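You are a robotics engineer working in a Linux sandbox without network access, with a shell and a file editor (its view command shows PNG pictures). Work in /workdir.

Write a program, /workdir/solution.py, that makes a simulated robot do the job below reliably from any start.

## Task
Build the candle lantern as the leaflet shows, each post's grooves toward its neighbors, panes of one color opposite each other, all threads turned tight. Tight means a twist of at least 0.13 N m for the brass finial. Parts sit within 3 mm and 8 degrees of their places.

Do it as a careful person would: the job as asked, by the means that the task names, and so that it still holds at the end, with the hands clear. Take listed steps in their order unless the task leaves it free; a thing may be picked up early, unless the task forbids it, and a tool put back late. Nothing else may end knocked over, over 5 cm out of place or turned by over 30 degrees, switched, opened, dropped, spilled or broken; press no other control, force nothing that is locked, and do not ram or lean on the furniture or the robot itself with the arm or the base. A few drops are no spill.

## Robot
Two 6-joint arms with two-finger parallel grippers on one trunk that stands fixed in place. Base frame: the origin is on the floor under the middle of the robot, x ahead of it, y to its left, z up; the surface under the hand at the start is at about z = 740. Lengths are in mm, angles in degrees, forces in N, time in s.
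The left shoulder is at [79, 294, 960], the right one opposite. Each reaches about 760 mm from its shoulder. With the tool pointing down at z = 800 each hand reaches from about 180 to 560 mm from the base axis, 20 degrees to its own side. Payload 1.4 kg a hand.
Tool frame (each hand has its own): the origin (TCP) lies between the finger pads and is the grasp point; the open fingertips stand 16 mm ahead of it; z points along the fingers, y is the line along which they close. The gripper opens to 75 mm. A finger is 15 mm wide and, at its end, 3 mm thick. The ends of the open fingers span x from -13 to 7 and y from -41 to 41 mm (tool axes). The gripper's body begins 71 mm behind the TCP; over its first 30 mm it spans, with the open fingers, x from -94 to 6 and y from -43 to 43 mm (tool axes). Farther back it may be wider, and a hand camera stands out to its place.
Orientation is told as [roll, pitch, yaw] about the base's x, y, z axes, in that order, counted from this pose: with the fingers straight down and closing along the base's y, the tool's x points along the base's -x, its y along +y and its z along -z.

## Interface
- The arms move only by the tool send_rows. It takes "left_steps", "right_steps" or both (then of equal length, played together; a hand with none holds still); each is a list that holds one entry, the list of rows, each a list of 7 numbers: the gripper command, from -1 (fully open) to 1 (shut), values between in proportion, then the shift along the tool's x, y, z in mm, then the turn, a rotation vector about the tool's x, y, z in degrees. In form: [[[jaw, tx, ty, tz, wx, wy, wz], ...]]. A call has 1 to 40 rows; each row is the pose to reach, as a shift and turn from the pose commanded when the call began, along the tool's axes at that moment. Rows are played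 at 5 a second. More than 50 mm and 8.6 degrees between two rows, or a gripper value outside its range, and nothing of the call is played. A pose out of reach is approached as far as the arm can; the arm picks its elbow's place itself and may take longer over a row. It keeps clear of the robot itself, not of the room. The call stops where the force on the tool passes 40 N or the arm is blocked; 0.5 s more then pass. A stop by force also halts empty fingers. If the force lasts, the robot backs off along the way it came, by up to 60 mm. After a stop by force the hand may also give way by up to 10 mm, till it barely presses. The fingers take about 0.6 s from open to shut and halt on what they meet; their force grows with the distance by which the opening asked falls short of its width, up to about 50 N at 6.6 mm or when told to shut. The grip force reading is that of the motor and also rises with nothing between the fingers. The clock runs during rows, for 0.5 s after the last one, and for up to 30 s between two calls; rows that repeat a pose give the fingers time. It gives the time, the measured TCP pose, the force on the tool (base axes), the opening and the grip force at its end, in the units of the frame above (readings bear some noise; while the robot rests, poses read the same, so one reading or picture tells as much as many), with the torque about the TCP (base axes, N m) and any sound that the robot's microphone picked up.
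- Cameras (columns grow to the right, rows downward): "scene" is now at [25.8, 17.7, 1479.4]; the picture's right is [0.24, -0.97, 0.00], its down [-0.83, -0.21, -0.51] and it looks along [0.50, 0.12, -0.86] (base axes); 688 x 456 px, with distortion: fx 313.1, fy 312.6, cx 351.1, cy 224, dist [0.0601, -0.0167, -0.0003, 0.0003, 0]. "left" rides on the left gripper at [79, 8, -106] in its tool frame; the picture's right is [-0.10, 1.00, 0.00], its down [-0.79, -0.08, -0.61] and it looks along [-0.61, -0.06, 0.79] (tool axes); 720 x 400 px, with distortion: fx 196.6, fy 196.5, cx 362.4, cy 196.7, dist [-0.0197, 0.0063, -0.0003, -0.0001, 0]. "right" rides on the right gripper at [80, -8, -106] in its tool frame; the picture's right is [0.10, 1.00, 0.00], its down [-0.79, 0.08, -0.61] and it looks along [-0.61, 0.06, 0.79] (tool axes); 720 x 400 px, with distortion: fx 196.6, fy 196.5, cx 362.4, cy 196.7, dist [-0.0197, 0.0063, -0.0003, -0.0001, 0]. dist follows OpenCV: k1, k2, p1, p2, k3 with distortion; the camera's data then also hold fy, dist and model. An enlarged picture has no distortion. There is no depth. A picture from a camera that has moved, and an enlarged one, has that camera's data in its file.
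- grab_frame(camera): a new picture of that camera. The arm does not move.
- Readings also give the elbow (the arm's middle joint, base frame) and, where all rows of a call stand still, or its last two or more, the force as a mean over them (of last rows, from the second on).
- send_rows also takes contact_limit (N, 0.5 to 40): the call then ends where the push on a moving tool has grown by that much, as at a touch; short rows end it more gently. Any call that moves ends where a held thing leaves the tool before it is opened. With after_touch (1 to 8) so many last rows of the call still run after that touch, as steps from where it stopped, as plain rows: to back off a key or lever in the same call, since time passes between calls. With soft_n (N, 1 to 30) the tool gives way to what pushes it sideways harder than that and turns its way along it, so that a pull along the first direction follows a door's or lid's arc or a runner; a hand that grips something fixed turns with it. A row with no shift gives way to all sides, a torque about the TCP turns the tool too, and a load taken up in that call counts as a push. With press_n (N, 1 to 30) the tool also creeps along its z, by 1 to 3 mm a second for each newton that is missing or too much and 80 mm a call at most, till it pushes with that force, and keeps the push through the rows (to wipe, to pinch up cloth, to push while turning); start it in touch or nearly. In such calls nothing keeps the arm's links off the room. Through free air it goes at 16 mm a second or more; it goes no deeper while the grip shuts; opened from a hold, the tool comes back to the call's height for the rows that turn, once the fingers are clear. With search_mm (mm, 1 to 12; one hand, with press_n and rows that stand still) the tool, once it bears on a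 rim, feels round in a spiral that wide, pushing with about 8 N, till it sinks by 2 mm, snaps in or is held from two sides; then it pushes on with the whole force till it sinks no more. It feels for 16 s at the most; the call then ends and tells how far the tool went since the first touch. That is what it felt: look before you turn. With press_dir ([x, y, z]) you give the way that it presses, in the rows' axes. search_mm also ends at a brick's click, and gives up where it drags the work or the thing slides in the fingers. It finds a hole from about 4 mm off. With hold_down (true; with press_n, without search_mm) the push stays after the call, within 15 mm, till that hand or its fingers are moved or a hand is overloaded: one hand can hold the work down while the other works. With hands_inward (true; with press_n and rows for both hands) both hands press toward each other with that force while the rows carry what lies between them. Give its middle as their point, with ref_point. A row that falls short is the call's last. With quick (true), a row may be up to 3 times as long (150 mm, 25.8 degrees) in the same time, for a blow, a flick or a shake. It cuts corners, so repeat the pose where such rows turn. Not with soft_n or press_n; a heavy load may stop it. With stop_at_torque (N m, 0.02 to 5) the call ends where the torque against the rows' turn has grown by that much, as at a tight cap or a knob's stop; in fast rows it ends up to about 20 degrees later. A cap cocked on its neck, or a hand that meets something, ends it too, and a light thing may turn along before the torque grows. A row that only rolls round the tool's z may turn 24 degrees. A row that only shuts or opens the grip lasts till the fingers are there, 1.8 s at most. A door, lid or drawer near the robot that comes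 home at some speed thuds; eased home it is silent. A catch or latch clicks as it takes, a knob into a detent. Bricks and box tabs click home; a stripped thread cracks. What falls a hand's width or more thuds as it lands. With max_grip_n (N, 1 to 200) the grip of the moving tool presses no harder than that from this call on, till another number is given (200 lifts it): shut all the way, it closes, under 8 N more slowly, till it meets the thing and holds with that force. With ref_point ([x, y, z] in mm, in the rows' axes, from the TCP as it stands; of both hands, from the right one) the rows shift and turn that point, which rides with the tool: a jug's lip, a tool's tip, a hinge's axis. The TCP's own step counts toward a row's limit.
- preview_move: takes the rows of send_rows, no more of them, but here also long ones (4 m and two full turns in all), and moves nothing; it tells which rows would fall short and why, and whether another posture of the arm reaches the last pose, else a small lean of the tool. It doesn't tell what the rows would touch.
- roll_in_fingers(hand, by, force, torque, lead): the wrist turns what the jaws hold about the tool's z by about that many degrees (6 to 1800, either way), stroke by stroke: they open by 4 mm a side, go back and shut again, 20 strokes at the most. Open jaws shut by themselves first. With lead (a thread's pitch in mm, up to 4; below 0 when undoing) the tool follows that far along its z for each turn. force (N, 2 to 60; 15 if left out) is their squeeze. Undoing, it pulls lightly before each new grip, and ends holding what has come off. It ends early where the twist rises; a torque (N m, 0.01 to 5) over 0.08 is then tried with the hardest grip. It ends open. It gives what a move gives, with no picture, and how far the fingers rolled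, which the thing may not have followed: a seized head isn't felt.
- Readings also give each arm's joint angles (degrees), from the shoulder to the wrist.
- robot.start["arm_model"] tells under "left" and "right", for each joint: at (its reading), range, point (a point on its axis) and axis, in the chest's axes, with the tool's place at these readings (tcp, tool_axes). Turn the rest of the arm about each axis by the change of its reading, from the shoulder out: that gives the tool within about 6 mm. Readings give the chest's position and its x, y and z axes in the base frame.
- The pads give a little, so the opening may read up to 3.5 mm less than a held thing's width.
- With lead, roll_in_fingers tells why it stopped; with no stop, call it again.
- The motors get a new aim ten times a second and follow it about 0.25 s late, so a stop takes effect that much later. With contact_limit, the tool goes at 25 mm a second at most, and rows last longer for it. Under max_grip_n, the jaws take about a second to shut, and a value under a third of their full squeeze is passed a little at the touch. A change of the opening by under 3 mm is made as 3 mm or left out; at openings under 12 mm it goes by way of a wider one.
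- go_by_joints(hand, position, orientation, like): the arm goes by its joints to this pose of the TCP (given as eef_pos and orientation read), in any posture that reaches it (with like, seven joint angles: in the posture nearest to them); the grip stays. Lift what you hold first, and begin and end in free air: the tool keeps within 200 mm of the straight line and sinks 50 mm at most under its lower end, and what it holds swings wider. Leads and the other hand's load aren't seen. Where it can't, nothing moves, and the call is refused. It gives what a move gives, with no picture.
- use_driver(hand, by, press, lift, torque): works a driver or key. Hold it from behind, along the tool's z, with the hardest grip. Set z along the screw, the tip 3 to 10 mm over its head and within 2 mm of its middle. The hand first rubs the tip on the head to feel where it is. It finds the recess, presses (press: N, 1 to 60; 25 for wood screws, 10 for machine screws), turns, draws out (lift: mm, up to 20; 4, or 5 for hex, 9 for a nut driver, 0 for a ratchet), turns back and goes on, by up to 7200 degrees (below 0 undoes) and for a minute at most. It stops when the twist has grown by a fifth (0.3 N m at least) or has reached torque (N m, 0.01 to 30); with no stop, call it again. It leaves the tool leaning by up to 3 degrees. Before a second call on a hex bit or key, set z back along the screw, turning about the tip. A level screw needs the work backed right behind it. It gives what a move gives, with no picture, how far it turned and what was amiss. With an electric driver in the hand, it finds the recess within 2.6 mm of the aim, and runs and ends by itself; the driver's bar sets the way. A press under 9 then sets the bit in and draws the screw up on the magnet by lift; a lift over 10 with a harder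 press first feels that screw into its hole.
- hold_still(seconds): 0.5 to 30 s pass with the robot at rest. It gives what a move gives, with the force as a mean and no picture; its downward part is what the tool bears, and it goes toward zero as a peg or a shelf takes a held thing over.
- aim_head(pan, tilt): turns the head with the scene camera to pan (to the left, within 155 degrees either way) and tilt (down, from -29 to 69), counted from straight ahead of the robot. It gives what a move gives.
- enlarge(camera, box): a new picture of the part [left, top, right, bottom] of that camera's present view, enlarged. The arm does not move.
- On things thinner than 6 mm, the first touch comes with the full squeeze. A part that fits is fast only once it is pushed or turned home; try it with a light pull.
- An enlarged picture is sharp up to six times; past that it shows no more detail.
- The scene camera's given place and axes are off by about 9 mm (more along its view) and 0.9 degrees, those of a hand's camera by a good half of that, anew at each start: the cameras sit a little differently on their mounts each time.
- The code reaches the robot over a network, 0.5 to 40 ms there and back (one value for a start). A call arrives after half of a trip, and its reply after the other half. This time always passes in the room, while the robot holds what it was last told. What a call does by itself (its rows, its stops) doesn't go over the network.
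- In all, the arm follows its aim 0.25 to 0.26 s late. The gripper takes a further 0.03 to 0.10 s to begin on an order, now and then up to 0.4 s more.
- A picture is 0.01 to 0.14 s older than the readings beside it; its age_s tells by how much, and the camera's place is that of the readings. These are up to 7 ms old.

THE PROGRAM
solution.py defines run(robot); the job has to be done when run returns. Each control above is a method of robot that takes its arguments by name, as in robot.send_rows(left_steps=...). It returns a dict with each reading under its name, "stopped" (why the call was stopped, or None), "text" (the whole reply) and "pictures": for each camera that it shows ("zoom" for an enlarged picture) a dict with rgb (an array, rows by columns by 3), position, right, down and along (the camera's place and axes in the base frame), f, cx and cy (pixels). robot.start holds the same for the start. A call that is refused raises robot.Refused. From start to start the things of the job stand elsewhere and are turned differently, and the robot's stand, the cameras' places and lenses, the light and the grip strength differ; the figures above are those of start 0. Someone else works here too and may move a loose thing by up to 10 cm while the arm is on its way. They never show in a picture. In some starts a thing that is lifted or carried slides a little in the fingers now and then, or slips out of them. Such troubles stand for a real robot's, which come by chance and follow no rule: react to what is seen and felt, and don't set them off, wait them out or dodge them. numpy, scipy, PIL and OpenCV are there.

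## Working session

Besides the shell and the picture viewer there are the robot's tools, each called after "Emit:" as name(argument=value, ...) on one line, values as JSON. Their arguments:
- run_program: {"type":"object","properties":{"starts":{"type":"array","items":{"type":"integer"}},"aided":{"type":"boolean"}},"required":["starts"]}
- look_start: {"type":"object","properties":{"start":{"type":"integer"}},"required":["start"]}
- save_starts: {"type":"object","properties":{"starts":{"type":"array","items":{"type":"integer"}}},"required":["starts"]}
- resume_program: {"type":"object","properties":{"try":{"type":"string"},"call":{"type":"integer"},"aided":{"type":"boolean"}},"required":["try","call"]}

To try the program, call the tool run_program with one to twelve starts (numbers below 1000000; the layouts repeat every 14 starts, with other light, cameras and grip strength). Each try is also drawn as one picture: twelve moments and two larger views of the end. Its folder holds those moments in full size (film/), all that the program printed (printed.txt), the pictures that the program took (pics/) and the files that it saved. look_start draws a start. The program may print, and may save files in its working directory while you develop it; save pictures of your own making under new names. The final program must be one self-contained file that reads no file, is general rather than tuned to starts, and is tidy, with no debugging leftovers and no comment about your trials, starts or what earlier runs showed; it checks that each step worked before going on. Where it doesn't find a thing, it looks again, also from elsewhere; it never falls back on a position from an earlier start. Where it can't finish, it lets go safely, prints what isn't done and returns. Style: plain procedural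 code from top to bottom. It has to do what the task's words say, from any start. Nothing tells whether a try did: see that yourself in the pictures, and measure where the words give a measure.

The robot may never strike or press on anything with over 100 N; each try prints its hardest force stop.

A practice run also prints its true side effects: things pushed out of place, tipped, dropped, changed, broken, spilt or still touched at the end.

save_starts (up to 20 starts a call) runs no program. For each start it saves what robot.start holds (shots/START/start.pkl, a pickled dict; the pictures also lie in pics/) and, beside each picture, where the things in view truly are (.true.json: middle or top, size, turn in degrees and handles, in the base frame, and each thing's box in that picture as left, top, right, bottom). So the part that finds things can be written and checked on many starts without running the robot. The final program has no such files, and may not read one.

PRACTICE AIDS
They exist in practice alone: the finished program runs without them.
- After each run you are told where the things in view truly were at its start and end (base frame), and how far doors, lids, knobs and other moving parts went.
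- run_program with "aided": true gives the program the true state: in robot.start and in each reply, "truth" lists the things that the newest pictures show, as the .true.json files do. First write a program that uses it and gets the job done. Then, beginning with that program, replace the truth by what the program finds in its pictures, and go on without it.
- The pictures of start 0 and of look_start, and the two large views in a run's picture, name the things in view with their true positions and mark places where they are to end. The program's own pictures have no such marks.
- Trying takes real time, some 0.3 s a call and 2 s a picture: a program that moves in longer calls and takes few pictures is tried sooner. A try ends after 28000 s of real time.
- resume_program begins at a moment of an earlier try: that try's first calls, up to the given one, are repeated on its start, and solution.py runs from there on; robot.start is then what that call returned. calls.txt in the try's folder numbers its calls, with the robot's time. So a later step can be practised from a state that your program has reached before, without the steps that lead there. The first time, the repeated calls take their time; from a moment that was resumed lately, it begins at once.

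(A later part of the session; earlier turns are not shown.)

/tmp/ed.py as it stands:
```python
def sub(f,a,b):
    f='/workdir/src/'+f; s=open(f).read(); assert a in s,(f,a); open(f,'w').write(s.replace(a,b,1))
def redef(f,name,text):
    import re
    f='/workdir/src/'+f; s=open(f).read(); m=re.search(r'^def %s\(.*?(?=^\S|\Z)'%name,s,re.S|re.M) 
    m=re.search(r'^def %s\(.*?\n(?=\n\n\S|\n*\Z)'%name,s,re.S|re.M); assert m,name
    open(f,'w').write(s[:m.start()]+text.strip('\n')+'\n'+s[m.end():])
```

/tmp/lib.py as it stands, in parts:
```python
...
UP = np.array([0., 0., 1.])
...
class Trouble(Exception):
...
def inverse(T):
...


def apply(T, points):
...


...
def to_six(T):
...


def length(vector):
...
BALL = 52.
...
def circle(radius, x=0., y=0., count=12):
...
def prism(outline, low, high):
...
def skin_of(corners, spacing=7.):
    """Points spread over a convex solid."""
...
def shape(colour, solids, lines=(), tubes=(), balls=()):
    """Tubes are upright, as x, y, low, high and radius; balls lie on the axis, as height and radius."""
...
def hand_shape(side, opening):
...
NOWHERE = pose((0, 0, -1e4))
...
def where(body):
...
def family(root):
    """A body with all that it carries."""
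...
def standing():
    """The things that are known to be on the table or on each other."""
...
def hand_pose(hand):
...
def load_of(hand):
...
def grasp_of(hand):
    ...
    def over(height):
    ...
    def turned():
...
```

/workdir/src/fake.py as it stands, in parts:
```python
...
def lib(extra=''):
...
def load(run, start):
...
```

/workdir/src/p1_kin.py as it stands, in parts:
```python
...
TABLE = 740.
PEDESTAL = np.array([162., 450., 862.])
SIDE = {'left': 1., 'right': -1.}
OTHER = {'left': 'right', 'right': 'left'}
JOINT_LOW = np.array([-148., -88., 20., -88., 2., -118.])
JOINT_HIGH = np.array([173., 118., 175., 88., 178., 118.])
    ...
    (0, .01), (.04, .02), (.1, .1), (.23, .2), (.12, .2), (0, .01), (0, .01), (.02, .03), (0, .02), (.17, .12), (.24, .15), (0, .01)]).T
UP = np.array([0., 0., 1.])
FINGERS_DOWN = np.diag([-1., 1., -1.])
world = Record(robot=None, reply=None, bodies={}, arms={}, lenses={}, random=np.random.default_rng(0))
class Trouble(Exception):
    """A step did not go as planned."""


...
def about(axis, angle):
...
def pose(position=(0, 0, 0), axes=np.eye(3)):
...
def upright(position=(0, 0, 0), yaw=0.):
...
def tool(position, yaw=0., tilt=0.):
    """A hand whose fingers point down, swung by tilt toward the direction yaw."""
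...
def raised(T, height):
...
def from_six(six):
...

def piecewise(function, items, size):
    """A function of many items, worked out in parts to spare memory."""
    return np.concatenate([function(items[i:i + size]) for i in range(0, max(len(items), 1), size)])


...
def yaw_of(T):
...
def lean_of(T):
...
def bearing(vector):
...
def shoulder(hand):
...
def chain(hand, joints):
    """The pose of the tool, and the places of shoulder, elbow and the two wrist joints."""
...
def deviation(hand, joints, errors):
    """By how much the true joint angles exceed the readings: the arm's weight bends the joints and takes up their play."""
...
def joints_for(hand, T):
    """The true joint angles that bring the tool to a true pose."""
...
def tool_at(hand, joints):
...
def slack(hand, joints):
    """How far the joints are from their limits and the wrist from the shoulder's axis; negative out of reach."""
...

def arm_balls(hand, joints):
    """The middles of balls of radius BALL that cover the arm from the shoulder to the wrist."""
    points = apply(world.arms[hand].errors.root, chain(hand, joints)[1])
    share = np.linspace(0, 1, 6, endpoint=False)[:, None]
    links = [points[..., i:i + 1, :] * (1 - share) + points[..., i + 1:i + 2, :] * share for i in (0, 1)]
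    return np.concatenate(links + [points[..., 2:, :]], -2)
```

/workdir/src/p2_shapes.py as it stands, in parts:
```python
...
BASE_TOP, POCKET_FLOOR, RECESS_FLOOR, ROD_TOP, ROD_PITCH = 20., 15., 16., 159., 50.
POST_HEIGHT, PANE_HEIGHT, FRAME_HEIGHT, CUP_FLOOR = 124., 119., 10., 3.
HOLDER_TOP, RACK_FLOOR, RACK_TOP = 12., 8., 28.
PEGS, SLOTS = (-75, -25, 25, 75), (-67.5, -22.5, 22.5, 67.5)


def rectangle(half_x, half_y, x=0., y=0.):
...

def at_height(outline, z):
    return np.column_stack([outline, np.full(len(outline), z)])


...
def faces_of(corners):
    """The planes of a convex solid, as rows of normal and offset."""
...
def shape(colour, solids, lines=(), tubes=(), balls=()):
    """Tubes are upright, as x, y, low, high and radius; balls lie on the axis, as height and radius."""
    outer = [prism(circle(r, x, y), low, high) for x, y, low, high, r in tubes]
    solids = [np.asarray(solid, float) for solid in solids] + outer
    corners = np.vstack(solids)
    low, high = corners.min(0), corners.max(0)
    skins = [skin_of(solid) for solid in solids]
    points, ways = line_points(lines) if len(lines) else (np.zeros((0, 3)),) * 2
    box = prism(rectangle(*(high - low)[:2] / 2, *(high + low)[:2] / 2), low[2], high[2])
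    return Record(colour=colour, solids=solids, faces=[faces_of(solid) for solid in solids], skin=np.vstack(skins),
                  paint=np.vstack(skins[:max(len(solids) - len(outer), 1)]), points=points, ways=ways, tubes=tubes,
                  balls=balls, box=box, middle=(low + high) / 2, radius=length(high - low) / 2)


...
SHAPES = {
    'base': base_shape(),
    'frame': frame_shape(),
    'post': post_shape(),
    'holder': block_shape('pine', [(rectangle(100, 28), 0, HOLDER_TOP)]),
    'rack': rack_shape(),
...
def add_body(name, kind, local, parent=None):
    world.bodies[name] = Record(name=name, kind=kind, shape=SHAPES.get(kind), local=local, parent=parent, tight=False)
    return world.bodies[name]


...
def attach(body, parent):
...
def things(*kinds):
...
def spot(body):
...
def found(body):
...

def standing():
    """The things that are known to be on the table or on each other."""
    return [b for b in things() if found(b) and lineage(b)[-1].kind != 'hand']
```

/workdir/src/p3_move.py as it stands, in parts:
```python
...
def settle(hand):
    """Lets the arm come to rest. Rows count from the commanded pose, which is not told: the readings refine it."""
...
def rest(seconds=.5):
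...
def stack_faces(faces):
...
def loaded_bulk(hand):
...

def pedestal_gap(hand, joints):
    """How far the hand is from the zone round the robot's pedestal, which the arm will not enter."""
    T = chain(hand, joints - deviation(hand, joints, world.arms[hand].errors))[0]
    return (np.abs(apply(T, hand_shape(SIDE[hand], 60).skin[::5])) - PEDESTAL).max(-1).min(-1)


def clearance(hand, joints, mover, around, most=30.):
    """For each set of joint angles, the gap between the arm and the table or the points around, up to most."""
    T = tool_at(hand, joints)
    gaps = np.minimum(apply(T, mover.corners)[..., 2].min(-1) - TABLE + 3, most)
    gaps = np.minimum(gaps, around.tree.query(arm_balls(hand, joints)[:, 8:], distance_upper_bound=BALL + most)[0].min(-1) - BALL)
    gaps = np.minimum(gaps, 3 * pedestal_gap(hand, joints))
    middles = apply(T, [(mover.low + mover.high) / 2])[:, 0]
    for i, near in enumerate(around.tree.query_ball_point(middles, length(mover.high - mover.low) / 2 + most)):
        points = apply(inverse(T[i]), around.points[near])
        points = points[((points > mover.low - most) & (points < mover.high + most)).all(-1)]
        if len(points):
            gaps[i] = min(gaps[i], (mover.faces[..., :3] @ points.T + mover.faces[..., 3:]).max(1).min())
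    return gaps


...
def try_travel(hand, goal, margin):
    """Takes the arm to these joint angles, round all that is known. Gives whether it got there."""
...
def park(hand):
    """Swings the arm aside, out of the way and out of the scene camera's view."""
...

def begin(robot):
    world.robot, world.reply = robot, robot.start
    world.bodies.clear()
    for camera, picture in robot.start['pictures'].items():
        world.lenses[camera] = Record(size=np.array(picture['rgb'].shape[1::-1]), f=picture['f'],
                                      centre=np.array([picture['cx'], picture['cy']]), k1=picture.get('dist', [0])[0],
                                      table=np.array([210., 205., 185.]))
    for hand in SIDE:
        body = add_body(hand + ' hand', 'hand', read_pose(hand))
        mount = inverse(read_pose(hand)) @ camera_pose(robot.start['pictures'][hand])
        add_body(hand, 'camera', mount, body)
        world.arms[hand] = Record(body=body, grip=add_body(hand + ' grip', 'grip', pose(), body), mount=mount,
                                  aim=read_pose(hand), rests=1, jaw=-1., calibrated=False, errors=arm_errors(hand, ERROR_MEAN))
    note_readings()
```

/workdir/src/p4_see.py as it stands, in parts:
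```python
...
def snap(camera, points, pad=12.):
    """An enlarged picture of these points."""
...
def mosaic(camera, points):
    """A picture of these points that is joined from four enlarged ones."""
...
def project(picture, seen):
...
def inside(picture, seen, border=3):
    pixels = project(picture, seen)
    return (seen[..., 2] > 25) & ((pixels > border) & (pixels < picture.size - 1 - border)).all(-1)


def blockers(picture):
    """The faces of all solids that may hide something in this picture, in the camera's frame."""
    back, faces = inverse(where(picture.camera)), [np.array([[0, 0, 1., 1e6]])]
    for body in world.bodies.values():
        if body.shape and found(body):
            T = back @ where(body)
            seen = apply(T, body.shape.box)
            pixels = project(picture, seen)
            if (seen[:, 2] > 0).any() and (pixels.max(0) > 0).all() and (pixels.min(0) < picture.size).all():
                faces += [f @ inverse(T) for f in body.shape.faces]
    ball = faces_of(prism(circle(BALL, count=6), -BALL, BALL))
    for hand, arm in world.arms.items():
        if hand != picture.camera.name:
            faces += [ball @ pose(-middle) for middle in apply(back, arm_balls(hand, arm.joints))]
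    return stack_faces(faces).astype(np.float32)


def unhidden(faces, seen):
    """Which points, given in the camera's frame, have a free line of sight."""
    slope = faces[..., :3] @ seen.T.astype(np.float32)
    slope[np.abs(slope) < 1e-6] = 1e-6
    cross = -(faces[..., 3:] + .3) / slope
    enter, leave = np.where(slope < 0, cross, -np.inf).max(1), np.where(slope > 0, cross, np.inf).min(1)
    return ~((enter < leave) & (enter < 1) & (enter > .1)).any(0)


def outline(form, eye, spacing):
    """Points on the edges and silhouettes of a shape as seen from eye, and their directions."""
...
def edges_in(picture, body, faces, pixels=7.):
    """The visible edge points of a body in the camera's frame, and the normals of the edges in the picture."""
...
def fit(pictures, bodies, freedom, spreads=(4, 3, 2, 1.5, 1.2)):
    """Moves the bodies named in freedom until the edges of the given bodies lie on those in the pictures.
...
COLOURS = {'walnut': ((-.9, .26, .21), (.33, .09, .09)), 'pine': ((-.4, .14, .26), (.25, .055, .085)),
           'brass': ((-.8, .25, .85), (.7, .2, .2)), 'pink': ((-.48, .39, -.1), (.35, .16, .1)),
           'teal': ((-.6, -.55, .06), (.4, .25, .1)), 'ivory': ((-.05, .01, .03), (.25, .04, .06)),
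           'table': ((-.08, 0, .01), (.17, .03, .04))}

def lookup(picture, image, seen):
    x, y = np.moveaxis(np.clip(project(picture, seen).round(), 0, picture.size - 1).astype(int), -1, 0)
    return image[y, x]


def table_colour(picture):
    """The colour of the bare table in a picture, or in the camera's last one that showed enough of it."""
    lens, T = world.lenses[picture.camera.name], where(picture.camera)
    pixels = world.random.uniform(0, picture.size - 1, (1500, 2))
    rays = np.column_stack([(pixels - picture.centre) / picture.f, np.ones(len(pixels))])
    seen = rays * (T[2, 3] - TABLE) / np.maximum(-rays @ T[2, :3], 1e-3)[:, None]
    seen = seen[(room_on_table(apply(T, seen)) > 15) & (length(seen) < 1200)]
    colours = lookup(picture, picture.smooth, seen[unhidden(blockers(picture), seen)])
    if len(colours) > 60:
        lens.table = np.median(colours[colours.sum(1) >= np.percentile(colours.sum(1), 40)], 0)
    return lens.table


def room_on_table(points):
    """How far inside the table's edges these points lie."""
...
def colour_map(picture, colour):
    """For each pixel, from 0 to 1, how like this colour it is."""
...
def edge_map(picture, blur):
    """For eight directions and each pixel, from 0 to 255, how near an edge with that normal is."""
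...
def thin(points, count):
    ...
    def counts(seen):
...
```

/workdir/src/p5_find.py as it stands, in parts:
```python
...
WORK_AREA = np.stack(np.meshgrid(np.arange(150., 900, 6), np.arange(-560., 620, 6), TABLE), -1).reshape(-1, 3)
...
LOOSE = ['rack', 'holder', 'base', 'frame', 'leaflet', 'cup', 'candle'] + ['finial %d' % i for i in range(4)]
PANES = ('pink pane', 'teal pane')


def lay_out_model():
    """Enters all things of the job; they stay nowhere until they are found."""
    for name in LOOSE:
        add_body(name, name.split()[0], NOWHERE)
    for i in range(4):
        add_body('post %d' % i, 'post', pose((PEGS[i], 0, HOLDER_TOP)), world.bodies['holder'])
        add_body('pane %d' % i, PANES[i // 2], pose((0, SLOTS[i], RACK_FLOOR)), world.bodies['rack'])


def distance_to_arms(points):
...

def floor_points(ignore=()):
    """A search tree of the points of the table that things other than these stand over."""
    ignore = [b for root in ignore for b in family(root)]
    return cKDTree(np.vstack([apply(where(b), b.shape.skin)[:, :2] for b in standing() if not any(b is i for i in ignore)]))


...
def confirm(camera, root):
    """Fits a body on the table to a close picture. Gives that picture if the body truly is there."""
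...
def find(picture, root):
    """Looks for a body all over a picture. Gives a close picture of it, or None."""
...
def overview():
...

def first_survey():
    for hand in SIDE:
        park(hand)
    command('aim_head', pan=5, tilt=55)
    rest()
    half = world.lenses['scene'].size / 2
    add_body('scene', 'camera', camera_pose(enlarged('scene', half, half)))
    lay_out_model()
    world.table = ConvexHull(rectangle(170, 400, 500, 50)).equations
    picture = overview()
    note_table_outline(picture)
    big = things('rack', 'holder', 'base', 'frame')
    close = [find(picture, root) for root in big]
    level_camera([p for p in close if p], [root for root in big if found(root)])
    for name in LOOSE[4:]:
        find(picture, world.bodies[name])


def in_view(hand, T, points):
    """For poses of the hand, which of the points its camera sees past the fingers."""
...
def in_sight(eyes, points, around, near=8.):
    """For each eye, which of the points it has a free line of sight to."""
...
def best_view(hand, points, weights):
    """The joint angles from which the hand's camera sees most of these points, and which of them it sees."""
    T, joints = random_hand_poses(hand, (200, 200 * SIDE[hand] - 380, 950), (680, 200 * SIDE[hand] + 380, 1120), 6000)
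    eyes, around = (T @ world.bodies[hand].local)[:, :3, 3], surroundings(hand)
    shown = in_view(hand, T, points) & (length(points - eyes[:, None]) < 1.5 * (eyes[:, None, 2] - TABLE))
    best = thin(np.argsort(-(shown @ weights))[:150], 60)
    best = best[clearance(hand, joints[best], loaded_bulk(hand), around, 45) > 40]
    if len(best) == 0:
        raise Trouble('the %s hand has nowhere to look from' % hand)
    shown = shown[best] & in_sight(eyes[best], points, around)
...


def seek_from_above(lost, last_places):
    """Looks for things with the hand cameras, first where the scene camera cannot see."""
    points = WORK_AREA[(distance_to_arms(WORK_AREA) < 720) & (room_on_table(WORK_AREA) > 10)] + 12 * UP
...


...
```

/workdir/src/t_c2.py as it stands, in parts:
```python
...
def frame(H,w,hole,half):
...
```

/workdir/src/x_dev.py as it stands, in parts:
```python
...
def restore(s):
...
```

```bash
cd /workdir/src; cat > t_w.py <<'P'
import glob, sys
exec(''.join(open(f).read() for f in sorted(glob.glob('p[0-9]*.py')) + ['x_dev.py']))
for d in sorted(glob.glob('/workdir/runs/%s_start*' % sys.argv[1])):
    try: L = pickle.load(open(d + '/log.pkl', 'rb'))['log']
    except Exception: continue
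    for e in L:
        if e['f'] != 'look': continue
        restore(e['state']); h = e['args'][0]; b = load_of(h)
        if not b: continue
        g0 = grasp_of(h); restore(e['after']); b = load_of(h)
        if not b: continue
        g1 = grasp_of(h); H = hand_pose(h); p = g0[:3, 3]
        A, B = H @ inverse(g0), H @ inverse(g1)
        dv = (apply(B, [p]) - apply(A, [p]))[0]; y = H[:3, 1]; x = np.cross(y, UP)
        rot = to_six(inverse(H) @ B @ inverse(A) @ H)[3:]
        if length(dv) > 1.8 or length(rot) > 2: print(d[-2:], e['call'], b.name, 'n%d' % len(e['pics']), 'x %.1f y %.1f up %.1f' % (dv @ x, dv @ y, dv[2]), 'rot', rot)
P
python3 t_w.py 026
```

```text
56 153 cup n2 x 1.8 y 0.8 up -0.4 rot [-0.4 -0.2 -0.2]
56 196 candle n3 x 1.6 y 1.0 up 0.5 rot [-1.4  0.6  0.6]
56 252 post 2 n2 x 0.9 y -1.0 up 1.5 rot [ 0.3  0.7 -0.1]
56 438 post 3 n3 x 0.1 y -0.2 up -0.1 rot [-2.1 -0.3  1. ]
56 493 pane 0 n3 x -0.5 y 1.6 up 1.2 rot [ 0.3 -0.   0.1]
56 805 finial 1 n2 x 0.6 y -0.0 up 0.1 rot [-0.3  2.1 -0.1]
56 815 finial 1 n2 x 2.3 y 0.1 up -1.6 rot [-0.4  0.2 -0.2]
56 839 finial 0 n3 x 1.9 y -0.8 up -1.5 rot [0.4 1.5 0.1]
56 877 finial 3 n2 x 3.6 y -0.3 up -2.3 rot [0.3 1.8 0.3]
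57 239 post 2 n2 x 2.7 y -0.7 up -0.1 rot [ 0.6  0.9 -0.2]
57 249 post 2 n2 x -2.2 y -0.1 up 0.9 rot [-0.1 -1.3  0.1]
57 369 post 0 n2 x 0.3 y -1.0 up 1.8 rot [0.  0.3 0.9]
57 487 pane 1 n3 x 1.6 y -0.2 up 1.1 rot [ 0.  -0.2  0.5]
57 526 pane 2 n2 x 1.7 y -0.4 up -0.4 rot [ 0.1 -0.2 -0.2]
57 682 finial 2 n3 x 1.0 y 1.5 up -0.4 rot [-0.8 -0.5 -0.3]
57 730 finial 1 n2 x 2.8 y -0.0 up -2.1 rot [-0.1  0.4 -0.1]
57 782 finial 3 n2 x -0.2 y -0.0 up -0.3 rot [-0.7 -2.   0. ]
58 125 finial 1 n2 x 8.7 y -0.2 up -7.3 rot [-0.9  3.8  0.3]
58 268 candle n3 x 0.3 y -0.3 up 3.2 rot [ 0.5  0.3 -0.1]
58 595 pane 3 n3 x 6.4 y 0.3 up -1.4 rot [ 0.2  0.  -0.1]
58 601 pane 3 n3 x 0.0 y 0.2 up -3.8 rot [0.5 0.1 0.7]
58 607 pane 3 n3 x -0.2 y -0.1 up -2.9 rot [-0.1 -0.1 -0.1]
58 634 pane 3 n2 x 0.6 y -0.0 up -1.8 rot [0.2 0.4 0. ]
58 907 finial 3 n2 x 1.8 y -0.5 up -2.6 rot [0.7 0.6 1. ]
59 249 candle n3 x 0.9 y 0.0 up 3.3 rot [ 0.   1.2 -0. ]
59 321 post 0 n2 x 2.6 y 1.1 up -0.0 rot [-0.1  1.1 -0.2]
59 521 pane 1 n2 x 2.6 y 0.1 up 0.6 rot [0.  0.4 0.1]
59 557 pane 2 n3 x 3.2 y -0.4 up -0.4 rot [ 0.2  0.8 -0. ]
59 630 pane 3 n3 x 2.2 y 1.5 up -0.3 rot [0.1 0.3 0.7]
59 743 finial 2 n2 x 1.2 y 1.4 up -0.5 rot [-0.5 -0.1  0.1]
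59 853 finial 3 n3 x 1.5 y 0.3 up 1.6 rot [-0.3  0.9 -0.4]
60 319 post 1 n2 x 1.7 y 0.2 up 1.4 rot [0.6 0.9 0.6]
61 152 cup n2 x 2.0 y -0.3 up -0.9 rot [ 0.2 -0.2  0.1]
61 169 cup n3 x 2.4 y -0.3 up -1.0 rot [ 0.  -1.3  0.3]
62 100 frame n2 x -0.3 y 0.5 up -3.1 rot [ 0.9 -1.  -0.3]
62 123 base n2 x -1.7 y -1.2 up -0.6 rot [ 0.2 -0.1  0.2]
62 719 post 1 n2 x -0.5 y 0.9 up -2.9 rot [-0.8 -0.2  0.7]
62 1319 post 3 n3 x 0.4 y -0.0 up -1.8 rot [-0.  -0.2  0. ]
62 1436 post 3 n2 x -0.1 y -0.1 up -2.8 rot [ 0.1 -1.9  0. ]
63 384 post 2 n2 x -0.3 y 0.8 up 0.3 rot [-0.4 -1.9 -0.3]
63 389 post 2 n2 x -0.1 y 0.1 up -3.6 rot [ 0.   0.5 -0.1]
63 503 pane 0 n3 x -0.9 y 0.6 up -6.3 rot [-0.3 -2.1 -0.6]
63 593 pane 2 n2 x 2.4 y -0.5 up 0.4 rot [-0.1 -0.4 -0.8]
63 618 pane 2 n2 x -1.7 y 0.2 up 1.4 rot [0.2 0.5 0.4]
63 655 pane 3 n3 x -0.3 y -0.2 up -4.8 rot [-0.  -1.1 -0.4]
63 726 finial 0 n3 x 2.3 y 0.6 up -1.6 rot [-0.4 -1.5 -0.2]
64 225 candle n3 x 0.6 y 0.6 up -1.9 rot [-0.2 -0.1  0.1]
64 269 post 0 n2 x 0.9 y 1.7 up 0.1 rot [0.8 0.2 0. ]
64 459 pane 0 n3 x 1.8 y -0.1 up -1.2 rot [ 0.  -0.3 -0.1]
65 348 post 1 n2 x -0.2 y 0.1 up 1.9 rot [-0.7  0.6  0.4]
65 405 post 2 n2 x 1.9 y -1.5 up 0.6 rot [0.9 0.4 0.8]
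65 476 pane 0 n3 x 0.0 y -0.2 up -4.3 rot [-0.1 -3.2  0.3]
65 533 pane 1 n2 x 1.1 y 0.0 up -4.6 rot [ 0.3 -1.7  0.7]
65 579 pane 2 n3 x 0.2 y -0.1 up -5.2 rot [-0.  -0.6  0. ]
65 629 pane 3 n3 x 2.5 y -0.1 up -4.6 rot [0.2 0.3 0.6]
67 100 frame n2 x 1.6 y 1.2 up -0.1 rot [0.  0.  0.1]
67 175 cup n2 x 0.1 y 2.4 up 0.3 rot [-1.  -0.2 -1.3]
67 243 cup n2 x 0.4 y 1.7 up 3.5 rot [-0.6  0.8 -0. ]
67 286 candle n3 x 0.8 y -1.1 up 1.0 rot [ 1.9  0.1 -0.8]
67 763 finial 1 n3 x 1.7 y 0.4 up -0.7 rot [-0.5 -0.7 -0.2]
68 123 base n2 x 0.3 y -1.2 up -0.3 rot [ 2.2 -1.   4. ]
68 152 cup n2 x 1.3 y 1.8 up 0.7 rot [-0.6 -0.3 -0.4]
68 195 candle n3 x 1.5 y -0.7 up 1.1 rot [-0.1 -0.2 -0.6]
68 346 post 0 n2 x -1.5 y -0.0 up -3.5 rot [-0.1 -1.9 -0.1]
68 351 post 0 n2 x -0.1 y -0.0 up -2.6 rot [-0.   0.4  0. ]
68 356 post 0 n2 x -1.6 y -0.0 up -3.2 rot [ 0. -1.  0.]
68 361 post 0 n2 x -0.0 y 0.2 up -2.1 rot [-0.7 -0.2 -0.8]
68 561 post 0 n2 x 2.9 y -0.0 up 6.9 rot [ -0.1 -11.7   0.1]
```

```bash
cd /workdir/src; cp -r /workdir/src /workdir/src_026; cat > /tmp/a1.py <<'P'
import sys; sys.path.insert(0, '/workdir/src')
from ed import *
sub('p1_kin.py', "np.array([-148., -88., 20., -88., 2., -118.])", "np.array([-148., -88., 25., -88., 2., -118.])")
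sub('p1_kin.py', '''def arm_balls(hand, joints):
    """The middles of balls of radius BALL that cover the arm from the shoulder to the wrist."""
    points = apply(world.arms[hand].errors.root, chain(hand, joints)[1])
    share = np.linspace(0, 1, 6, endpoint=False)[:, None]
    links = [points[..., i:i + 1, :] * (1 - share) + points[..., i + 1:i + 2, :] * share for i in (0, 1)]
    return np.concatenate(links + [points[..., 2:, :]], -2)
''', '''def along_links(points):
    share = np.linspace(0, 1, 6, endpoint=False)[:, None]
    links = [points[..., i:i + 1, :] * (1 - share) + points[..., i + 1:i + 2, :] * share for i in (0, 1)]
    return np.concatenate(links + [points[..., 2:, :]], -2)


def arm_balls(hand, joints):
    """The middles of balls of radius BALL that cover the arm from the shoulder to the wrist."""
    return along_links(apply(world.arms[hand].errors.root, chain(hand, joints)[1]))
''')
redef('p3_move.py', 'surroundings', '''
def as_read(hand, joints):
    """Points on the hand and the middles of the arm's balls, where the robot itself takes them to be."""
    T, points = chain(hand, joints - deviation(hand, joints, world.arms[hand].errors))
    return apply(T, hand_shape(SIDE[hand], 60).skin[::11]), along_links(points)[..., 7:, :]


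def surroundings(hand, ignore=(), postures=None):
    """Points on all that this arm must keep clear of. The other arm counts as it stands, or in these postures."""
    other, ball = OTHER[hand], skin_of(prism(circle(BALL, count=6), -BALL / 2, BALL / 2), 30)
    points = [apply(where(b), b.shape.skin) for b in standing() if not any(b is i for i in ignore)]
    middles = [(0, 0, z) for z in range(750, 1450, 50)] + [shoulder(h) - z * UP for h in SIDE for z in (0, 50, 100)]
    guarded = [NOWHERE[None, :3, 3]]
    for joints in [world.arms[other].joints] if postures is None else postures:
        move = tool_at(other, joints) @ inverse(hand_pose(other))
        points += [apply(move @ where(b), b.shape.skin) for b in family(world.arms[other].body)]
        middles += list(arm_balls(other, joints))
        skin, links = as_read(other, joints)
        guarded += [skin, (links[:, None] + ball).reshape(-1, 3)]
    points = np.vstack(points + [(np.array(middles)[:, None] + ball).reshape(-1, 3)])
    return Record(points=points, tree=cKDTree(points), guarded=cKDTree(np.vstack(guarded)))
''')
redef('p3_move.py', 'pedestal_gap', '''
def guard_gap(hand, joints, around):
    """How far the arm is from the zones round the pedestal and the other arm, which the robot will not enter."""
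    skin, links = as_read(hand, joints)
    gaps = [(np.abs(skin) - PEDESTAL).max(-1).min(-1)]
    gaps += [around.guarded.query(p, distance_upper_bound=reach + 25)[0].min(-1) - reach for p, reach in ((skin, 54), (links, 54 + BALL))]
    return np.min(gaps, 0)
''')
sub('p3_move.py', '''    gaps = np.minimum(apply(T, mover.corners)[..., 2].min(-1) - TABLE + 3, most)
''', '''    height = apply(T, mover.corners)[..., 2].min(-1) - TABLE
    gaps = np.minimum(np.minimum(height + 3, 3 * height - 2), most)
''')
sub('p3_move.py', "3 * pedestal_gap(hand, joints)", "3 * guard_gap(hand, joints, around)")
sub('p3_move.py', '''def begin(robot):''', '''def park_both():
    """Parks the empty hand first; one that is boxed in has its turn after the other."""
    first, second = sorted(SIDE, key=lambda hand: load_of(hand) is not None)
    try:
        park(first)
    except Trouble:
        park(second)
        park(first)
    park(second)


def begin(robot):''')
sub('p5_find.py', '''def first_survey():
    for hand in SIDE:
        park(hand)
''', '''def first_survey():
    park_both()
''')
P
python3 /tmp/a1.py; cat t_n.py; python3 - <<'P'
import sys; sys.path.insert(0,'/workdir/src')
from fake import *
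exec(lib()); s=hand_shape(1.,60).skin; print(len(s), cKDTree(s[::11]).query(s)[0].max(), np.percentile(cKDTree(s[::11]).query(s)[0],95))
P
```

```text
# dry run of the planning on all layouts with a kinematic robot and perfect sight
from fake import *
exec(lib()); command=_command
settle=lambda h:None; look=lambda h,s:None; face_grooves=lambda p,b:0; rest=lambda s=.5:None; resurvey=lambda:None
_sj=set_jaws
def set_jaws(h,o,rows=1,**k):
    _sj(h,o,rows,**k)
    if o==0: world.robot.grip=HANDLING[world.next.kind].width; world.robot.r[h+'_grip_width']=world.robot.grip; world.reply=world.robot.r; note_readings()
_carry=carry
def carry(body,goal,plan):
    world.next=body; g=plan.grasp; world.o+=' %s:%s%d/%.0f%s'%(body.kind[:2],plan.hand[0],np.degrees(np.arccos(-g[2,2]+1e-9*np.sign(g[2,2]))),plan.cost,'*' if goal.direct else '' if goal.parent else '^'); _carry(body,goal,plan); body.local=plan.target
_watch=watch
def watch(h,p,a,q):
    _watch(h,p,a,q); v=spot(world.bodies[h])-p.mean(0); world.o+='(%d %.1f)'%(length(v),abs(a@v)/length(v))
def regroup(): raise SystemError
def screw_down(f):
    p=plan_strokes(f); world.o+=' %s%d'%(p.hand[0],p.angle); f.tight=True
import resource
for S in map(int,sys.argv[1:]):
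    R=Fake(S,globals()); begin(R); t=time.time(); from_truth(R.start['truth']); world.o=''
    world.table=ConvexHull(rectangle(350,600,560,50) if S!=8 else np.array([(285,-35),(700,380),(1000,0),(400,-700),(150,-500)])).equations
    if S==8: world.table=pickle.loads(pickle.load(open('/tmp/s36.pkl','rb')))['rest']['table']
    for n in ('frame','cup','candle'):
        if n not in world.bodies: add_body(n,n,upright((420,-380,740)))
    try:
        for h in SIDE: park(h)
        world.rack_home=None; world.site=choose_site()
        for _,step,*a in STEPS: persist(step,*a)
    except SystemError as e: world.o+=' FAIL '
    print('L%d'%S,world.site[:2],'%ds'%(time.time()-t),'sim %d'%R.r['clock'],'%dMB'%(resource.getrusage(0).ru_maxrss//1024),world.o,flush=True)
3216 24.896623167306014 16.822485807207848
```

```bash
cd /workdir/src; cat > /tmp/a2.py <<'P'
import sys; sys.path.insert(0, '/workdir/src')
from ed import *
# ---- shapes
sub('p1_kin.py', '''    """A step did not go as planned."""
''', '''    """A step did not go as planned. The suspect is a thing that may not lie as the model has it."""

    def __init__(self, text, suspect=None):
        super().__init__(text)
        self.suspect = suspect
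''')
sub('p1_kin.py', "UP = np.array([0., 0., 1.])", "AHEAD, LEFT, UP = np.eye(3)")
sub('p1_kin.py', '''def piecewise(''', '''def unit(vector):
    return vector / np.maximum(length(vector), 1e-9)[..., None]


def piecewise(''')
sub('p2_shapes.py', '''    outer = [prism(circle(r, x, y), low, high) for x, y, low, high, r in tubes]
''', '''    outer = [prism(circle(r, x, y), low, high) for x, y, low, high, r in tubes]
    outer += [all_round(30) * r + height * UP for height, r in balls]
''')
sub('p2_shapes.py', '''def at_height(outline, z):''', '''def all_round(count):
    """Directions spread evenly over the sphere."""
    z, angle = np.linspace(-1, 1, count), 2.4 * np.arange(count)
    return np.column_stack([np.sqrt(1 - z ** 2) * np.cos(angle), np.sqrt(1 - z ** 2) * np.sin(angle), z])


def at_height(outline, z):''')
sub('p2_shapes.py', "all_round(30)", "all_round(12)")
sub('p2_shapes.py', '''PEGS, SLOTS = (-75, -25, 25, 75), (-67.5, -22.5, 22.5, 67.5)
''', '''SLOTS = (-67.5, -22.5, 22.5, 67.5)
PANES = ('pink pane', 'teal pane')
ROUND = ('cup', 'candle', 'finial')
QUARTERS = upright(yaw=np.arange(0., 360, 90))
PEG_SEATS = pose([(x, 0, HOLDER_TOP) for x in (-75, -25, 25, 75)])
SLOT_SEATS = pose([(0, y, RACK_FLOOR) for y in SLOTS])
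# The places of the parts in the lantern. A finial's is where it stands on its rod before it is turned.
SEATS = {'cup': pose([(0, 0, RECESS_FLOOR)]),
         'candle': pose([(0, 0, RECESS_FLOOR + CUP_FLOOR)]),
         'post': QUARTERS @ pose((-ROD_PITCH, -ROD_PITCH, POCKET_FLOOR)),
         'frame': pose([(0, 0, POCKET_FLOOR + POST_HEIGHT)]),
         'finial': QUARTERS @ pose((-ROD_PITCH, -ROD_PITCH, ROD_TOP - 4.5)),
         **dict.fromkeys(PANES, QUARTERS @ pose((0, ROD_PITCH, BASE_TOP)))}
''')
sub('p2_shapes.py', "parent=parent, tight=False)", "parent=parent,\n                                last=None, fallen=False, tight=False)")
sub('p2_shapes.py', '''def standing():''', '''def lose(body):
    """Notes that a body has to be looked for."""
    if found(body):
        body.last = where(body)
    body.parent, body.local, body.fallen, body.tight = None, NOWHERE, False, False


def skin_points(bodies):
    return np.vstack([apply(where(b), b.shape.skin) for b in bodies] + [np.zeros((0, 3))])


def standing_but(ignore):
    return [b for b in standing() if not any(b is i for i in ignore)]


def standing():''')
sub('p3_move.py', "points = [apply(where(b), b.shape.skin) for b in standing() if not any(b is i for i in ignore)]", "points = [skin_points(standing_but(ignore))]")
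sub('p3_move.py', "points += [apply(move @ where(b), b.shape.skin) for b in family(world.arms[other].body)]", "points.append(apply(move, skin_points(family(world.arms[other].body))))")
sub('p3_move.py', "calibrated=False, errors", "calibrated=False, goal=None, tries=0,\n                                  errors")
# ---- seeing
redef('p4_see.py', 'blockers', '''
def solids_in(picture):
    """The faces of all solids that may hide something in this picture, in the camera's frame, and their colours."""
    back, solids = inverse(where(picture.camera)), [(np.array([[0, 0, 1., 1e6]]), 'grey')]
    for body in world.bodies.values():
        if body.shape and found(body):
            T = back @ where(body)
            seen = apply(T, body.shape.box)
            pixels = project(picture, seen)
            if (seen[:, 2] > 0).any() and (pixels.max(0) > 0).all() and (pixels.min(0) < picture.size).all():
                solids += [(f @ inverse(T), 'grey' if body.kind == 'leaflet' else body.shape.colour) for f in body.shape.faces]
    ball = faces_of(prism(circle(BALL, count=6), -BALL, BALL))
    for hand, arm in world.arms.items():
        if hand != picture.camera.name:
            solids += [(ball @ pose(-middle), 'grey') for middle in apply(back, arm_balls(hand, arm.joints))]
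    faces, colours = zip(*solids)
    return stack_faces(faces).astype(np.float32), np.array(colours)


def blockers(picture):
    return solids_in(picture)[0]
''')
redef('p4_see.py', 'unhidden', '''
def entering(faces, seen):
    """For each point in the camera's frame and each solid, after what share of its way the line of sight enters that."""
    slope = faces[..., :3] @ seen.T.astype(np.float32)
    slope[np.abs(slope) < 1e-6] = 1e-6
    cross = -(faces[..., 3:] + .3) / slope
    enter, leave = np.where(slope < 0, cross, -np.inf).max(1), np.where(slope > 0, cross, np.inf).min(1)
    return np.where((enter < leave) & (enter > .1), enter, np.inf).T


def unhidden(faces, seen):
    """Which points, given in the camera's frame, have a free line of sight."""
    return entering(faces, seen).min(-1) >= 1
''')
sub('p4_see.py', '''def lookup(picture, image, seen):
    x, y = np.moveaxis(np.clip(project(picture, seen).round(), 0, picture.size - 1).astype(int), -1, 0)
    return image[y, x]
''', '''def lookup(picture, image, seen, *layer):
    x, y = np.moveaxis(np.clip(project(picture, seen).round(), 0, picture.size - 1).astype(int), -1, 0)
    return image[(*layer, y, x)]


def sector(picture, seen, ahead):
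    """The layer of an edge map for edges that run from the points seen toward those ahead."""
    return np.round((bearing(project(picture, ahead) - project(picture, seen)) + 90) / 22.5).astype(int) % 8


def table_depth(picture, pixels):
    """The points of the table's plane that these pixels show, in the camera's frame."""
    T, rays = where(picture.camera), np.column_stack([(pixels - picture.centre) / picture.f, np.ones(len(pixels))])
    return rays * (T[2, 3] - TABLE) / np.maximum(-rays @ T[2, :3], .2)[:, None]
''')
sub('p4_see.py', '''    pixels = world.random.uniform(0, picture.size - 1, (1500, 2))
    rays = np.column_stack([(pixels - picture.centre) / picture.f, np.ones(len(pixels))])
    seen = rays * (T[2, 3] - TABLE) / np.maximum(-rays @ T[2, :3], 1e-3)[:, None]
    seen = seen[(room_on_table(apply(T, seen)) > 15) & (length(seen) < 1200)]
''', '''    seen = table_depth(picture, world.random.uniform(0, picture.size - 1, (1500, 2)))
    points = apply(T, seen)
    seen = seen[(room_on_table(points) > 15) & (points[:, 2] < TABLE + 1)]
''')
sub('p4_see.py', '''        pixels = project(picture, seen)
        sector = np.round((bearing(project(picture, apply(moves, marks.edges + marks.ways)) - pixels) + 90) / 22.5).astype(int) % 8
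        x, y = np.moveaxis(np.clip(pixels.round(), 0, picture.size - 1).astype(int), -1, 0)
        edge = (edge_map(picture, blur)[sector, y, x] * counts(seen)).mean(-1) / 255
''', '''        layer = sector(picture, seen, apply(moves, marks.edges + marks.ways))
        edge = (lookup(picture, edge_map(picture, blur), seen, layer) * counts(seen)).mean(-1) / 255
''')
# ---- finding
sub('p5_find.py', "PANES = ('pink pane', 'teal pane')\n", "")
sub('p5_find.py', "pose((PEGS[i], 0, HOLDER_TOP))", "PEG_SEATS[i]")
sub('p5_find.py', "pose((0, SLOTS[i], RACK_FLOOR))", "SLOT_SEATS[i]")
redef('p5_find.py', 'floor_points', '''
def floor_points(ignore=()):
    """A search tree of the points of the table that things other than these stand over."""
    return cKDTree(skin_points(standing_but([b for root in ignore for b in family(root)]))[:, :2])
''')
s = open('/workdir/src/p5_find.py').read()
i = s.index('def seek_from_above')
open('/workdir/src/p5_find.py', 'w').write(s[:i] + '''def poses_facing(hand, point, count):
    """Reachable poses of the hand, well above the table, in which its camera faces a point, and their joint angles."""
    yaw = bearing(point - shoulder(hand)) + world.random.uniform(-130, 130, count)
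    T = tool(np.zeros(3), yaw, world.random.uniform(-10, 85, count)) @ pose(axes=about(AHEAD, world.random.normal(0, 20, count)))
    seen = unit(world.random.uniform((-.9, -.75, 1), (.9, -.3, 1), (count, 1, 3))) * world.random.uniform(180, 460, (count, 1, 1))
    T = pose(point - apply(T @ world.bodies[hand].local, seen)[:, 0]) @ T
    joints = joints_for(hand, T)
    reached = (slack(hand, joints) > 5) & (T[:, 2, 3] > TABLE + 100)
    return T[reached], joints[reached]


def watch(hand, points, across, postures=None, ignore=()):
    """Brings this hand's camera to where it sees these points, looking along across if it can.

    It keeps clear of the other arm in these postures. Where it finds no such place, it stays where it is.
    """
    middle = points.mean(0)
    T, joints = poses_facing(hand, middle, 9000)
    eyes = (T @ world.bodies[hand].local)[:, :3, 3]
    costs = 1 - np.abs(unit(middle - eyes) @ across) + np.abs(length(middle - eyes) - 230) / 400
    costs += np.maximum(20 - slack(hand, joints), 0) / 50 + 2 * (1 - in_view(hand, T, points).mean(-1))
    best = np.argsort(costs)[:900]
    costs[best] += 1.5 * (1 - in_sight(eyes[best], points, surroundings(hand, ignore, postures), 22).mean(-1))
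    best = best[np.argsort(costs[best])]
    mover, around, tries = loaded_bulk(hand), surroundings(hand, postures=postures), 0
    for i in best:
        if tries < 4 and clearance(hand, joints[[i]], mover, around, 45)[0] > 40:
            tries += 1
            if try_travel(hand, joints[i], 30):
                settle(hand)
                return


''')
P
python3 /tmp/a2.py
cat > p6z_hunt.py <<'P'
# ---------------------------------------------------------------- finding things again, also parts that have fallen

# By how much a part may lean when it rests on something level.
RESTING = {'cup': (0, 90, 180), 'candle': (0, 90, 180), 'frame': (0,), 'post': (0, 90, 90, 90), 'finial': (0, 90, 118),
           **dict.fromkeys(PANES, (90,))}
SIGHTS = all_round(160)
PLAIN_EDGE = .3


@lru_cache
def aspects(kind):
    """Points inside a shape and on it, and for each direction in SIGHTS its visible edges and how large it looks."""
    form, views = SHAPES[kind], []
    faces, corners = stack_faces(form.faces), np.vstack(form.solids)
    for sight in SIGHTS:
        eye = form.middle + 400 * sight
        points, ways = outline(form, eye, 1 + form.radius // 30)
        weights = unhidden(faces @ pose(eye), points - eye) * length(np.cross(ways, sight))
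        picks = np.searchsorted(weights.cumsum(), weights.sum() * (np.arange(70) + .5) / 70)
        views.append((points[picks], ways[picks], weights.sum(), ConvexHull(corners @ np.linalg.svd([sight])[2][1:].T).volume))
    points, ways, extent, area = map(np.array, zip(*views))
    inner = world.random.uniform(form.box.min(0), form.box.max(0), (1000, 3))
    inner = inner[((faces[..., :3] @ inner.T + faces[..., 3:]).max(1) < -.8).any(0)]
    return Record(points=points, ways=ways, extent=extent / extent.mean(), area=area / area.mean(), inner=inner[:50],
                  outer=np.vstack([thin(corners, 32), thin(form.skin, 50)]))


def clues(picture, colour):
    """What a picture shows that the known things do not explain: patches of a colour, and edges, coarse and fine."""
    faces, colours = solids_in(picture)
    cells = picture.size * 170 // picture.size[0]
    pixels = (np.stack(np.meshgrid(*map(np.arange, cells)), -1).reshape(-1, 2) + .5) * picture.size / cells
    seen = table_depth(picture, pixels)
    shares = piecewise(lambda part: entering(faces, part), seen, 1500)
    bare = np.where(room_on_table(apply(where(picture.camera), seen)) > 0, 'table', 'grey')
    behind = np.where(shares.min(1) < 1, colours[shares.argmin(1)], bare)

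    def spread_out(values):
        return cv2.resize(values.reshape(cells[::-1]).astype(np.float32), picture.size, interpolation=cv2.INTER_NEAREST)

    paint = colour_map(picture, colour) - sum(spread_out(behind == c) * colour_map(picture, c) for c in COLOURS if c in behind)
    paint *= 1 - cv2.dilate(spread_out((behind == 'grey') | (behind == colour)), np.ones((5, 5)))
    known = np.zeros((8, *picture.size[::-1]), np.uint8)
    for body in standing():
        points, normals = edges_in(picture, body, faces, 2)
        x, y = project(picture, points).astype(int).T
        for turn in (-1, 0, 1):
            known[(np.round(bearing(normals) / 22.5).astype(int) + turn) % 8, y, x] = 255
    edges = {}
    for blur in (10, 3):
        near = np.array([cv2.dilate(layer, np.ones((blur + 5,) * 2)) > 0 for layer in known]) | (spread_out(behind == 'grey') > 0)
        edges[blur] = np.where(near, np.minimum(edge_map(picture, blur), int(255 * PLAIN_EDGE)), edge_map(picture, blur))
    picture.maps.clear()
    return Record(picture=picture, back=inverse(where(picture.camera)), paint=paint, edges=edges,
                  depth=spread_out(seen[:, 2] * np.minimum(shares.min(1), 1)))


def evidence(clue, kind, T, blur):
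    """How much a picture speaks for a part in each of these poses; what is hidden counts neither for nor against."""
    picture, look, C = clue.picture, aspects(kind), clue.back @ T
    view = ((inverse(C)[:, :3, 3] - SHAPES[kind].middle) @ SIGHTS.T).argmax(1)

    def shows(seen):
        return inside(picture, seen, 0) & (seen[..., 2] < lookup(picture, clue.depth, seen) + 6)

    inner, seen = apply(C, look.inner), apply(C, look.points[view])
    layer = sector(picture, seen, apply(C, look.points[view] + look.ways[view]))
    edge = (lookup(picture, clue.edges[blur], seen, layer) / 255 - PLAIN_EDGE) * shows(seen)
    paint = lookup(picture, clue.paint, inner) * shows(inner)
    return paint.mean(-1) * look.area[view] + 1.5 * edge.mean(-1) * look.extent[view]


def relief():
    """For each square mm of the table, the height of what stands there."""
    heights = np.full((1400, 1000), TABLE, np.float32)
    for solid in sorted((apply(where(b), s) for b in standing() for s in b.shape.solids), key=lambda s: s[:, 2].max()):
        cv2.fillConvexPoly(heights, cv2.convexHull((solid[:, :2] + (0, 700)).astype(np.int32)), solid[:, 2].max())
    return cv2.erode(heights, np.ones((5, 5)))


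def gap_under(kind, T, heights):
    """How far a part in these poses could sink; below zero it lies too deep."""
    points = apply(T, aspects(kind).outer)
    x, y = np.moveaxis(np.clip(points[..., :2] + (0, 700), 0, (999, 1399)).astype(int), -1, 0)
    return (points[..., 2] - heights[y, x]).min(-1)


def berths(kind):
    """Where a part of this kind can sit in something: pairs of that thing and the pose in it."""
    places = [('base', SEATS[kind])] + [('holder', PEG_SEATS)] * (kind == 'post') + [('rack', SLOT_SEATS)] * (kind in PANES)
    return [(world.bodies[name], seat) for name, seats in places for seat in seats if found(world.bodies[name])]


def about_middle(kind, axes):
    return pose(SHAPES[kind].middle, axes) @ pose(-SHAPES[kind].middle)


def middle_of(kind, T):
    return apply(T, [SHAPES[kind].middle])[..., 0, :]


def random_poses(kind, places):
    """Poses of a part with its middle at these places: half of them as on something level, half of them leaning."""
    count, random = len(places), world.random
    spin = about(UP, random.choice((0, 90, 180, 270), count) * (kind == 'post'))
    axes = about(UP, random.uniform(0, 360, count)) @ about(AHEAD, random.choice(RESTING[kind], count)) @ spin
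    lean = about(AHEAD, random.choice((0, 0, 25, 90), count) * random.uniform(0, 1, count))
    return pose(places, about(UP, random.uniform(0, 360, count)) @ lean @ axes) @ pose(-SHAPES[kind].middle)


def likeliest(pictures, body, places, seeds, count):
    """The poses of a lost part that explain the pictures best, and their scores: random guesses, bred for some rounds."""
    kind, heights, found_clues = body.kind, relief(), [clues(picture, body.shape.colour) for picture in pictures]
    seeds = np.array([where(parent) @ seat @ turn for parent, seat in berths(kind) for turn in QUARTERS] + list(seeds))
    near = max(body.shape.radius / 4, 12)

    def lowered(T):
        return piecewise(lambda part: raised(part, -gap_under(kind, part, heights)), T, 2000)

    def score(T, blur):
        seated = cKDTree(middle_of(kind, seeds)).query(middle_of(kind, T))[0] < 5
        unlikely = np.minimum(np.abs(gap_under(kind, T, heights)) / (20 if len(pictures) == 1 else 80), .15 if len(pictures) > 1 else 1)
        return np.mean([evidence(clue, kind, T, blur) for clue in found_clues], 0) - unlikely * ~seated

    def fittest(T, scores, groups, each):
        """The best few of each of the best groups of like poses."""
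        marks, chosen = np.hstack([middle_of(kind, T), T[:, :3, 2] * near]), []
        left = np.argsort(-scores)
        while len(left) and len(chosen) < groups:
            like = length(marks[left] - marks[left[0]]) < near
            chosen.append(left[like][:each])
            left = left[~like]
        return np.concatenate(chosen)

    T = np.concatenate([seeds, lowered(random_poses(kind, places[room_on_table(places) > -10]))])
    for step, groups, blur in ((1, 120, 10), (.7, 60, 10), (.5, 30, 10), (.35, 20, 10), (.25, 12, 3), (.15, 10, 3), (.1, 8, 3), (.06, 8, 3)):
        T = T[fittest(T, piecewise(lambda part: score(part, blur), T, 2000), groups, 3)]
        parents = T[world.random.integers(len(T), size=3000)]
        sixes = world.random.normal(0, step, (3000, 6)) * np.repeat((7, 14), 3) * (world.random.uniform(size=(3000, 6)) < .6)
        middles = middle_of(kind, parents)
        children = pose(middles) @ from_six(sixes) @ pose(-middles) @ parents
        T = np.concatenate([T, children[:1500], lowered(children[1500:])])
    scores = piecewise(lambda part: score(part, 3), T, 2000)
    best = fittest(T, scores, count, 1)
    return Record(poses=T[best], scores=scores[best], score=lambda pose_: score(pose_[None], 3)[0])


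def settle_in(body):
    """Notes how a part that was found lies: in a seat, upright on the table, or fallen."""
    if body.kind not in ROUND and lean_of(body.local) > 90:
        body.local = body.local @ FLIPS[body.kind]
    for parent, seat in berths(body.kind):
        miss = inverse(where(parent) @ seat) @ body.local
        if lean_of(miss) < 6 and length(miss[:2, 3]) < 4 and abs(miss[2, 3]) < 8:
            attach(body, parent)
            return
    body.fallen = lean_of(body.local) > 7 or abs(body.local[2, 3] - TABLE) > 4 or body.kind in PANES
    if not body.fallen:
        body.local = upright((*middle_of(body.kind, body.local)[:2], TABLE), yaw_of(body.local))
    elif body.kind in ROUND:
        body.local = body.local @ upright(yaw=bearing(body.local[2, :2]))


FLIPS = {kind: about_middle(kind, about(unit(AHEAD + LEFT * (kind == 'post')), 180)) for kind in RESTING}


def free_hands():
    return [hand for hand, arm in world.arms.items() if arm.calibrated and not load_of(hand)]


def inspect(body, T):
    """Looks from three sides at a place where a lost part may lie, about in the pose T. Gives whether it is there."""
    middle, body.local = middle_of(body.kind, T), T
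    points = apply(T, aspects(body.kind).inner[:12])
    for hand in sorted(free_hands(), key=lambda h: length(middle - shoulder(h))):
        watch(hand, points, unit(np.array([.2, -SIDE[hand], -1])), ignore=[body])
    body.local = NOWHERE
    hands = [hand for hand in free_hands() if in_view(hand, hand_pose(hand), points).mean() > .5]
    pictures = [snap(camera, middle + all_round(14) * (body.shape.radius + 30), 0) for camera in hands + ['scene']]
    return recognise(pictures, body, T)


def recognise(pictures, body, T):
    """Fits a lost part to close pictures of the place round the pose T. Gives whether it is there."""
    places = middle_of(body.kind, T) + world.random.normal(0, 8 + body.shape.radius / 6, (25000, 3))
    guesses, fits = likeliest(pictures, body, places, [T], 4), []
    alike = QUARTERS if body.kind == 'post' else [pose(), FLIPS[body.kind]] if body.kind in ROUND else [pose()]
    for guess in guesses.poses[guesses.scores > guesses.scores[0] - .25]:
        for turn in alike:
            body.local = guess @ turn
            result = fit(pictures, [body], {body.name: np.repeat((3, 4), 3)}, (4, 3, 2, 1.5))
            fits.append(Record(pose=body.local, share=result.overall, score=guesses.score(body.local)))
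    best = max(fits, key=lambda f: f.score + f.share)
    body.local = best.pose
    if best.score > .3 and best.share > .35:
        settle_in(body)
    else:
        body.local = NOWHERE
    return found(body)


def find_lost(picture, lost):
    """Looks for lost things all over a picture, and inspects the places where parts may lie."""
    leads = []
    for body in [b for b in lost if not found(b)]:
        if body.kind not in RESTING:
            find(picture, body)
            continue
        places = world.random.uniform(WORK_AREA.min(0), WORK_AREA.max(0), (150000, 3))
        if body.last is not None:
            places[:60000] = middle_of(body.kind, body.last) + world.random.normal(0, 80, (60000, 3))
        places[:, 2] = TABLE
        places = places[inside(picture, apply(inverse(where(picture.camera)), places), -40) & (distance_to_arms(places) < 780)]
        guesses = likeliest([picture], body, places[:90000], [], 8)
        leads += [(score, body, T) for score, T in zip(guesses.scores, guesses.poses) if score > .3]
    tried = []
    for _, body, T in sorted(leads, key=lambda lead: -lead[0]):
        place = middle_of(body.kind, T)
        before = [p for kind, p in tried if kind == body.kind]
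        if not found(body) and len(before) < 4 and all(length(place - p) > 30 for p in before):
            tried.append((body.kind, place))
            inspect(body, T)


def seek_from_above(lost):
    """Looks for things with the hand cameras, first where the scene camera cannot see."""
    points = WORK_AREA[(distance_to_arms(WORK_AREA) < 720) & (room_on_table(WORK_AREA) > 10)] + 12 * UP
    points = points[floor_points().query(points[:, :2])[0] > 12]
    hidden = ~in_sight(spot(world.bodies['scene']), points, surroundings('left', postures=[]))
    points = np.vstack([thin(points[hidden], 110), thin(points, 90)])
    weights = np.where(np.arange(len(points)) < min(hidden.sum(), 110), 1, .15)
    for body in [b for b in lost if b.last is not None]:
        weights *= 1 + 4 * (length(points[:, :2] - body.last[:2, 3]) < 130)
    for _ in range(8 if free_hands() else 0):
        if all(map(found, lost)):
            break
        park_both()
        views = {hand: best_view(hand, points, weights) for hand in free_hands()}
        hand = max(views, key=lambda h: views[h][1] @ weights)
        joints, shown = views[hand]
        weights[shown] *= .05
        if shown.any() and try_travel(hand, joints, 35):
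            settle(hand)
            find_lost(mosaic(hand, np.vstack([points[shown] + offset for offset in prism(rectangle(30, 30), -12, 60)])), lost)


def resurvey(suspect=None):
    """With both arms aside, checks that the things are where the model has them, and seeks those that are not."""
    park_both()
    rest()
    for root in [b for b in standing() if b.parent is None]:
        shown = in_sight(spot(world.bodies['scene']), thin(skin_points([root]), 60), surroundings('left', family(root)))
        if root.fallen or ((root.kind not in ROUND or shown.mean() > .5) and not confirm('scene', root)):
            lose(root)
    if suspect and suspect.kind in RESTING and any(suspect is b for b in standing()):
        lose(suspect)
    lost = [b for b in things() if b.parent is None and not found(b)]
    lost.sort(key=lambda b: b.kind in RESTING)
    if lost:
        find_lost(overview(), lost)
    for body in lost:
        if not found(body) and body.kind in RESTING and body.last is not None:
            inspect(body, raised(body.last, -max(gap_under(body.kind, body.last, relief()), 0)))
    if not all(map(found, lost)):
        seek_from_above(lost)
    park_both()


P
```

```text
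(no output)
```

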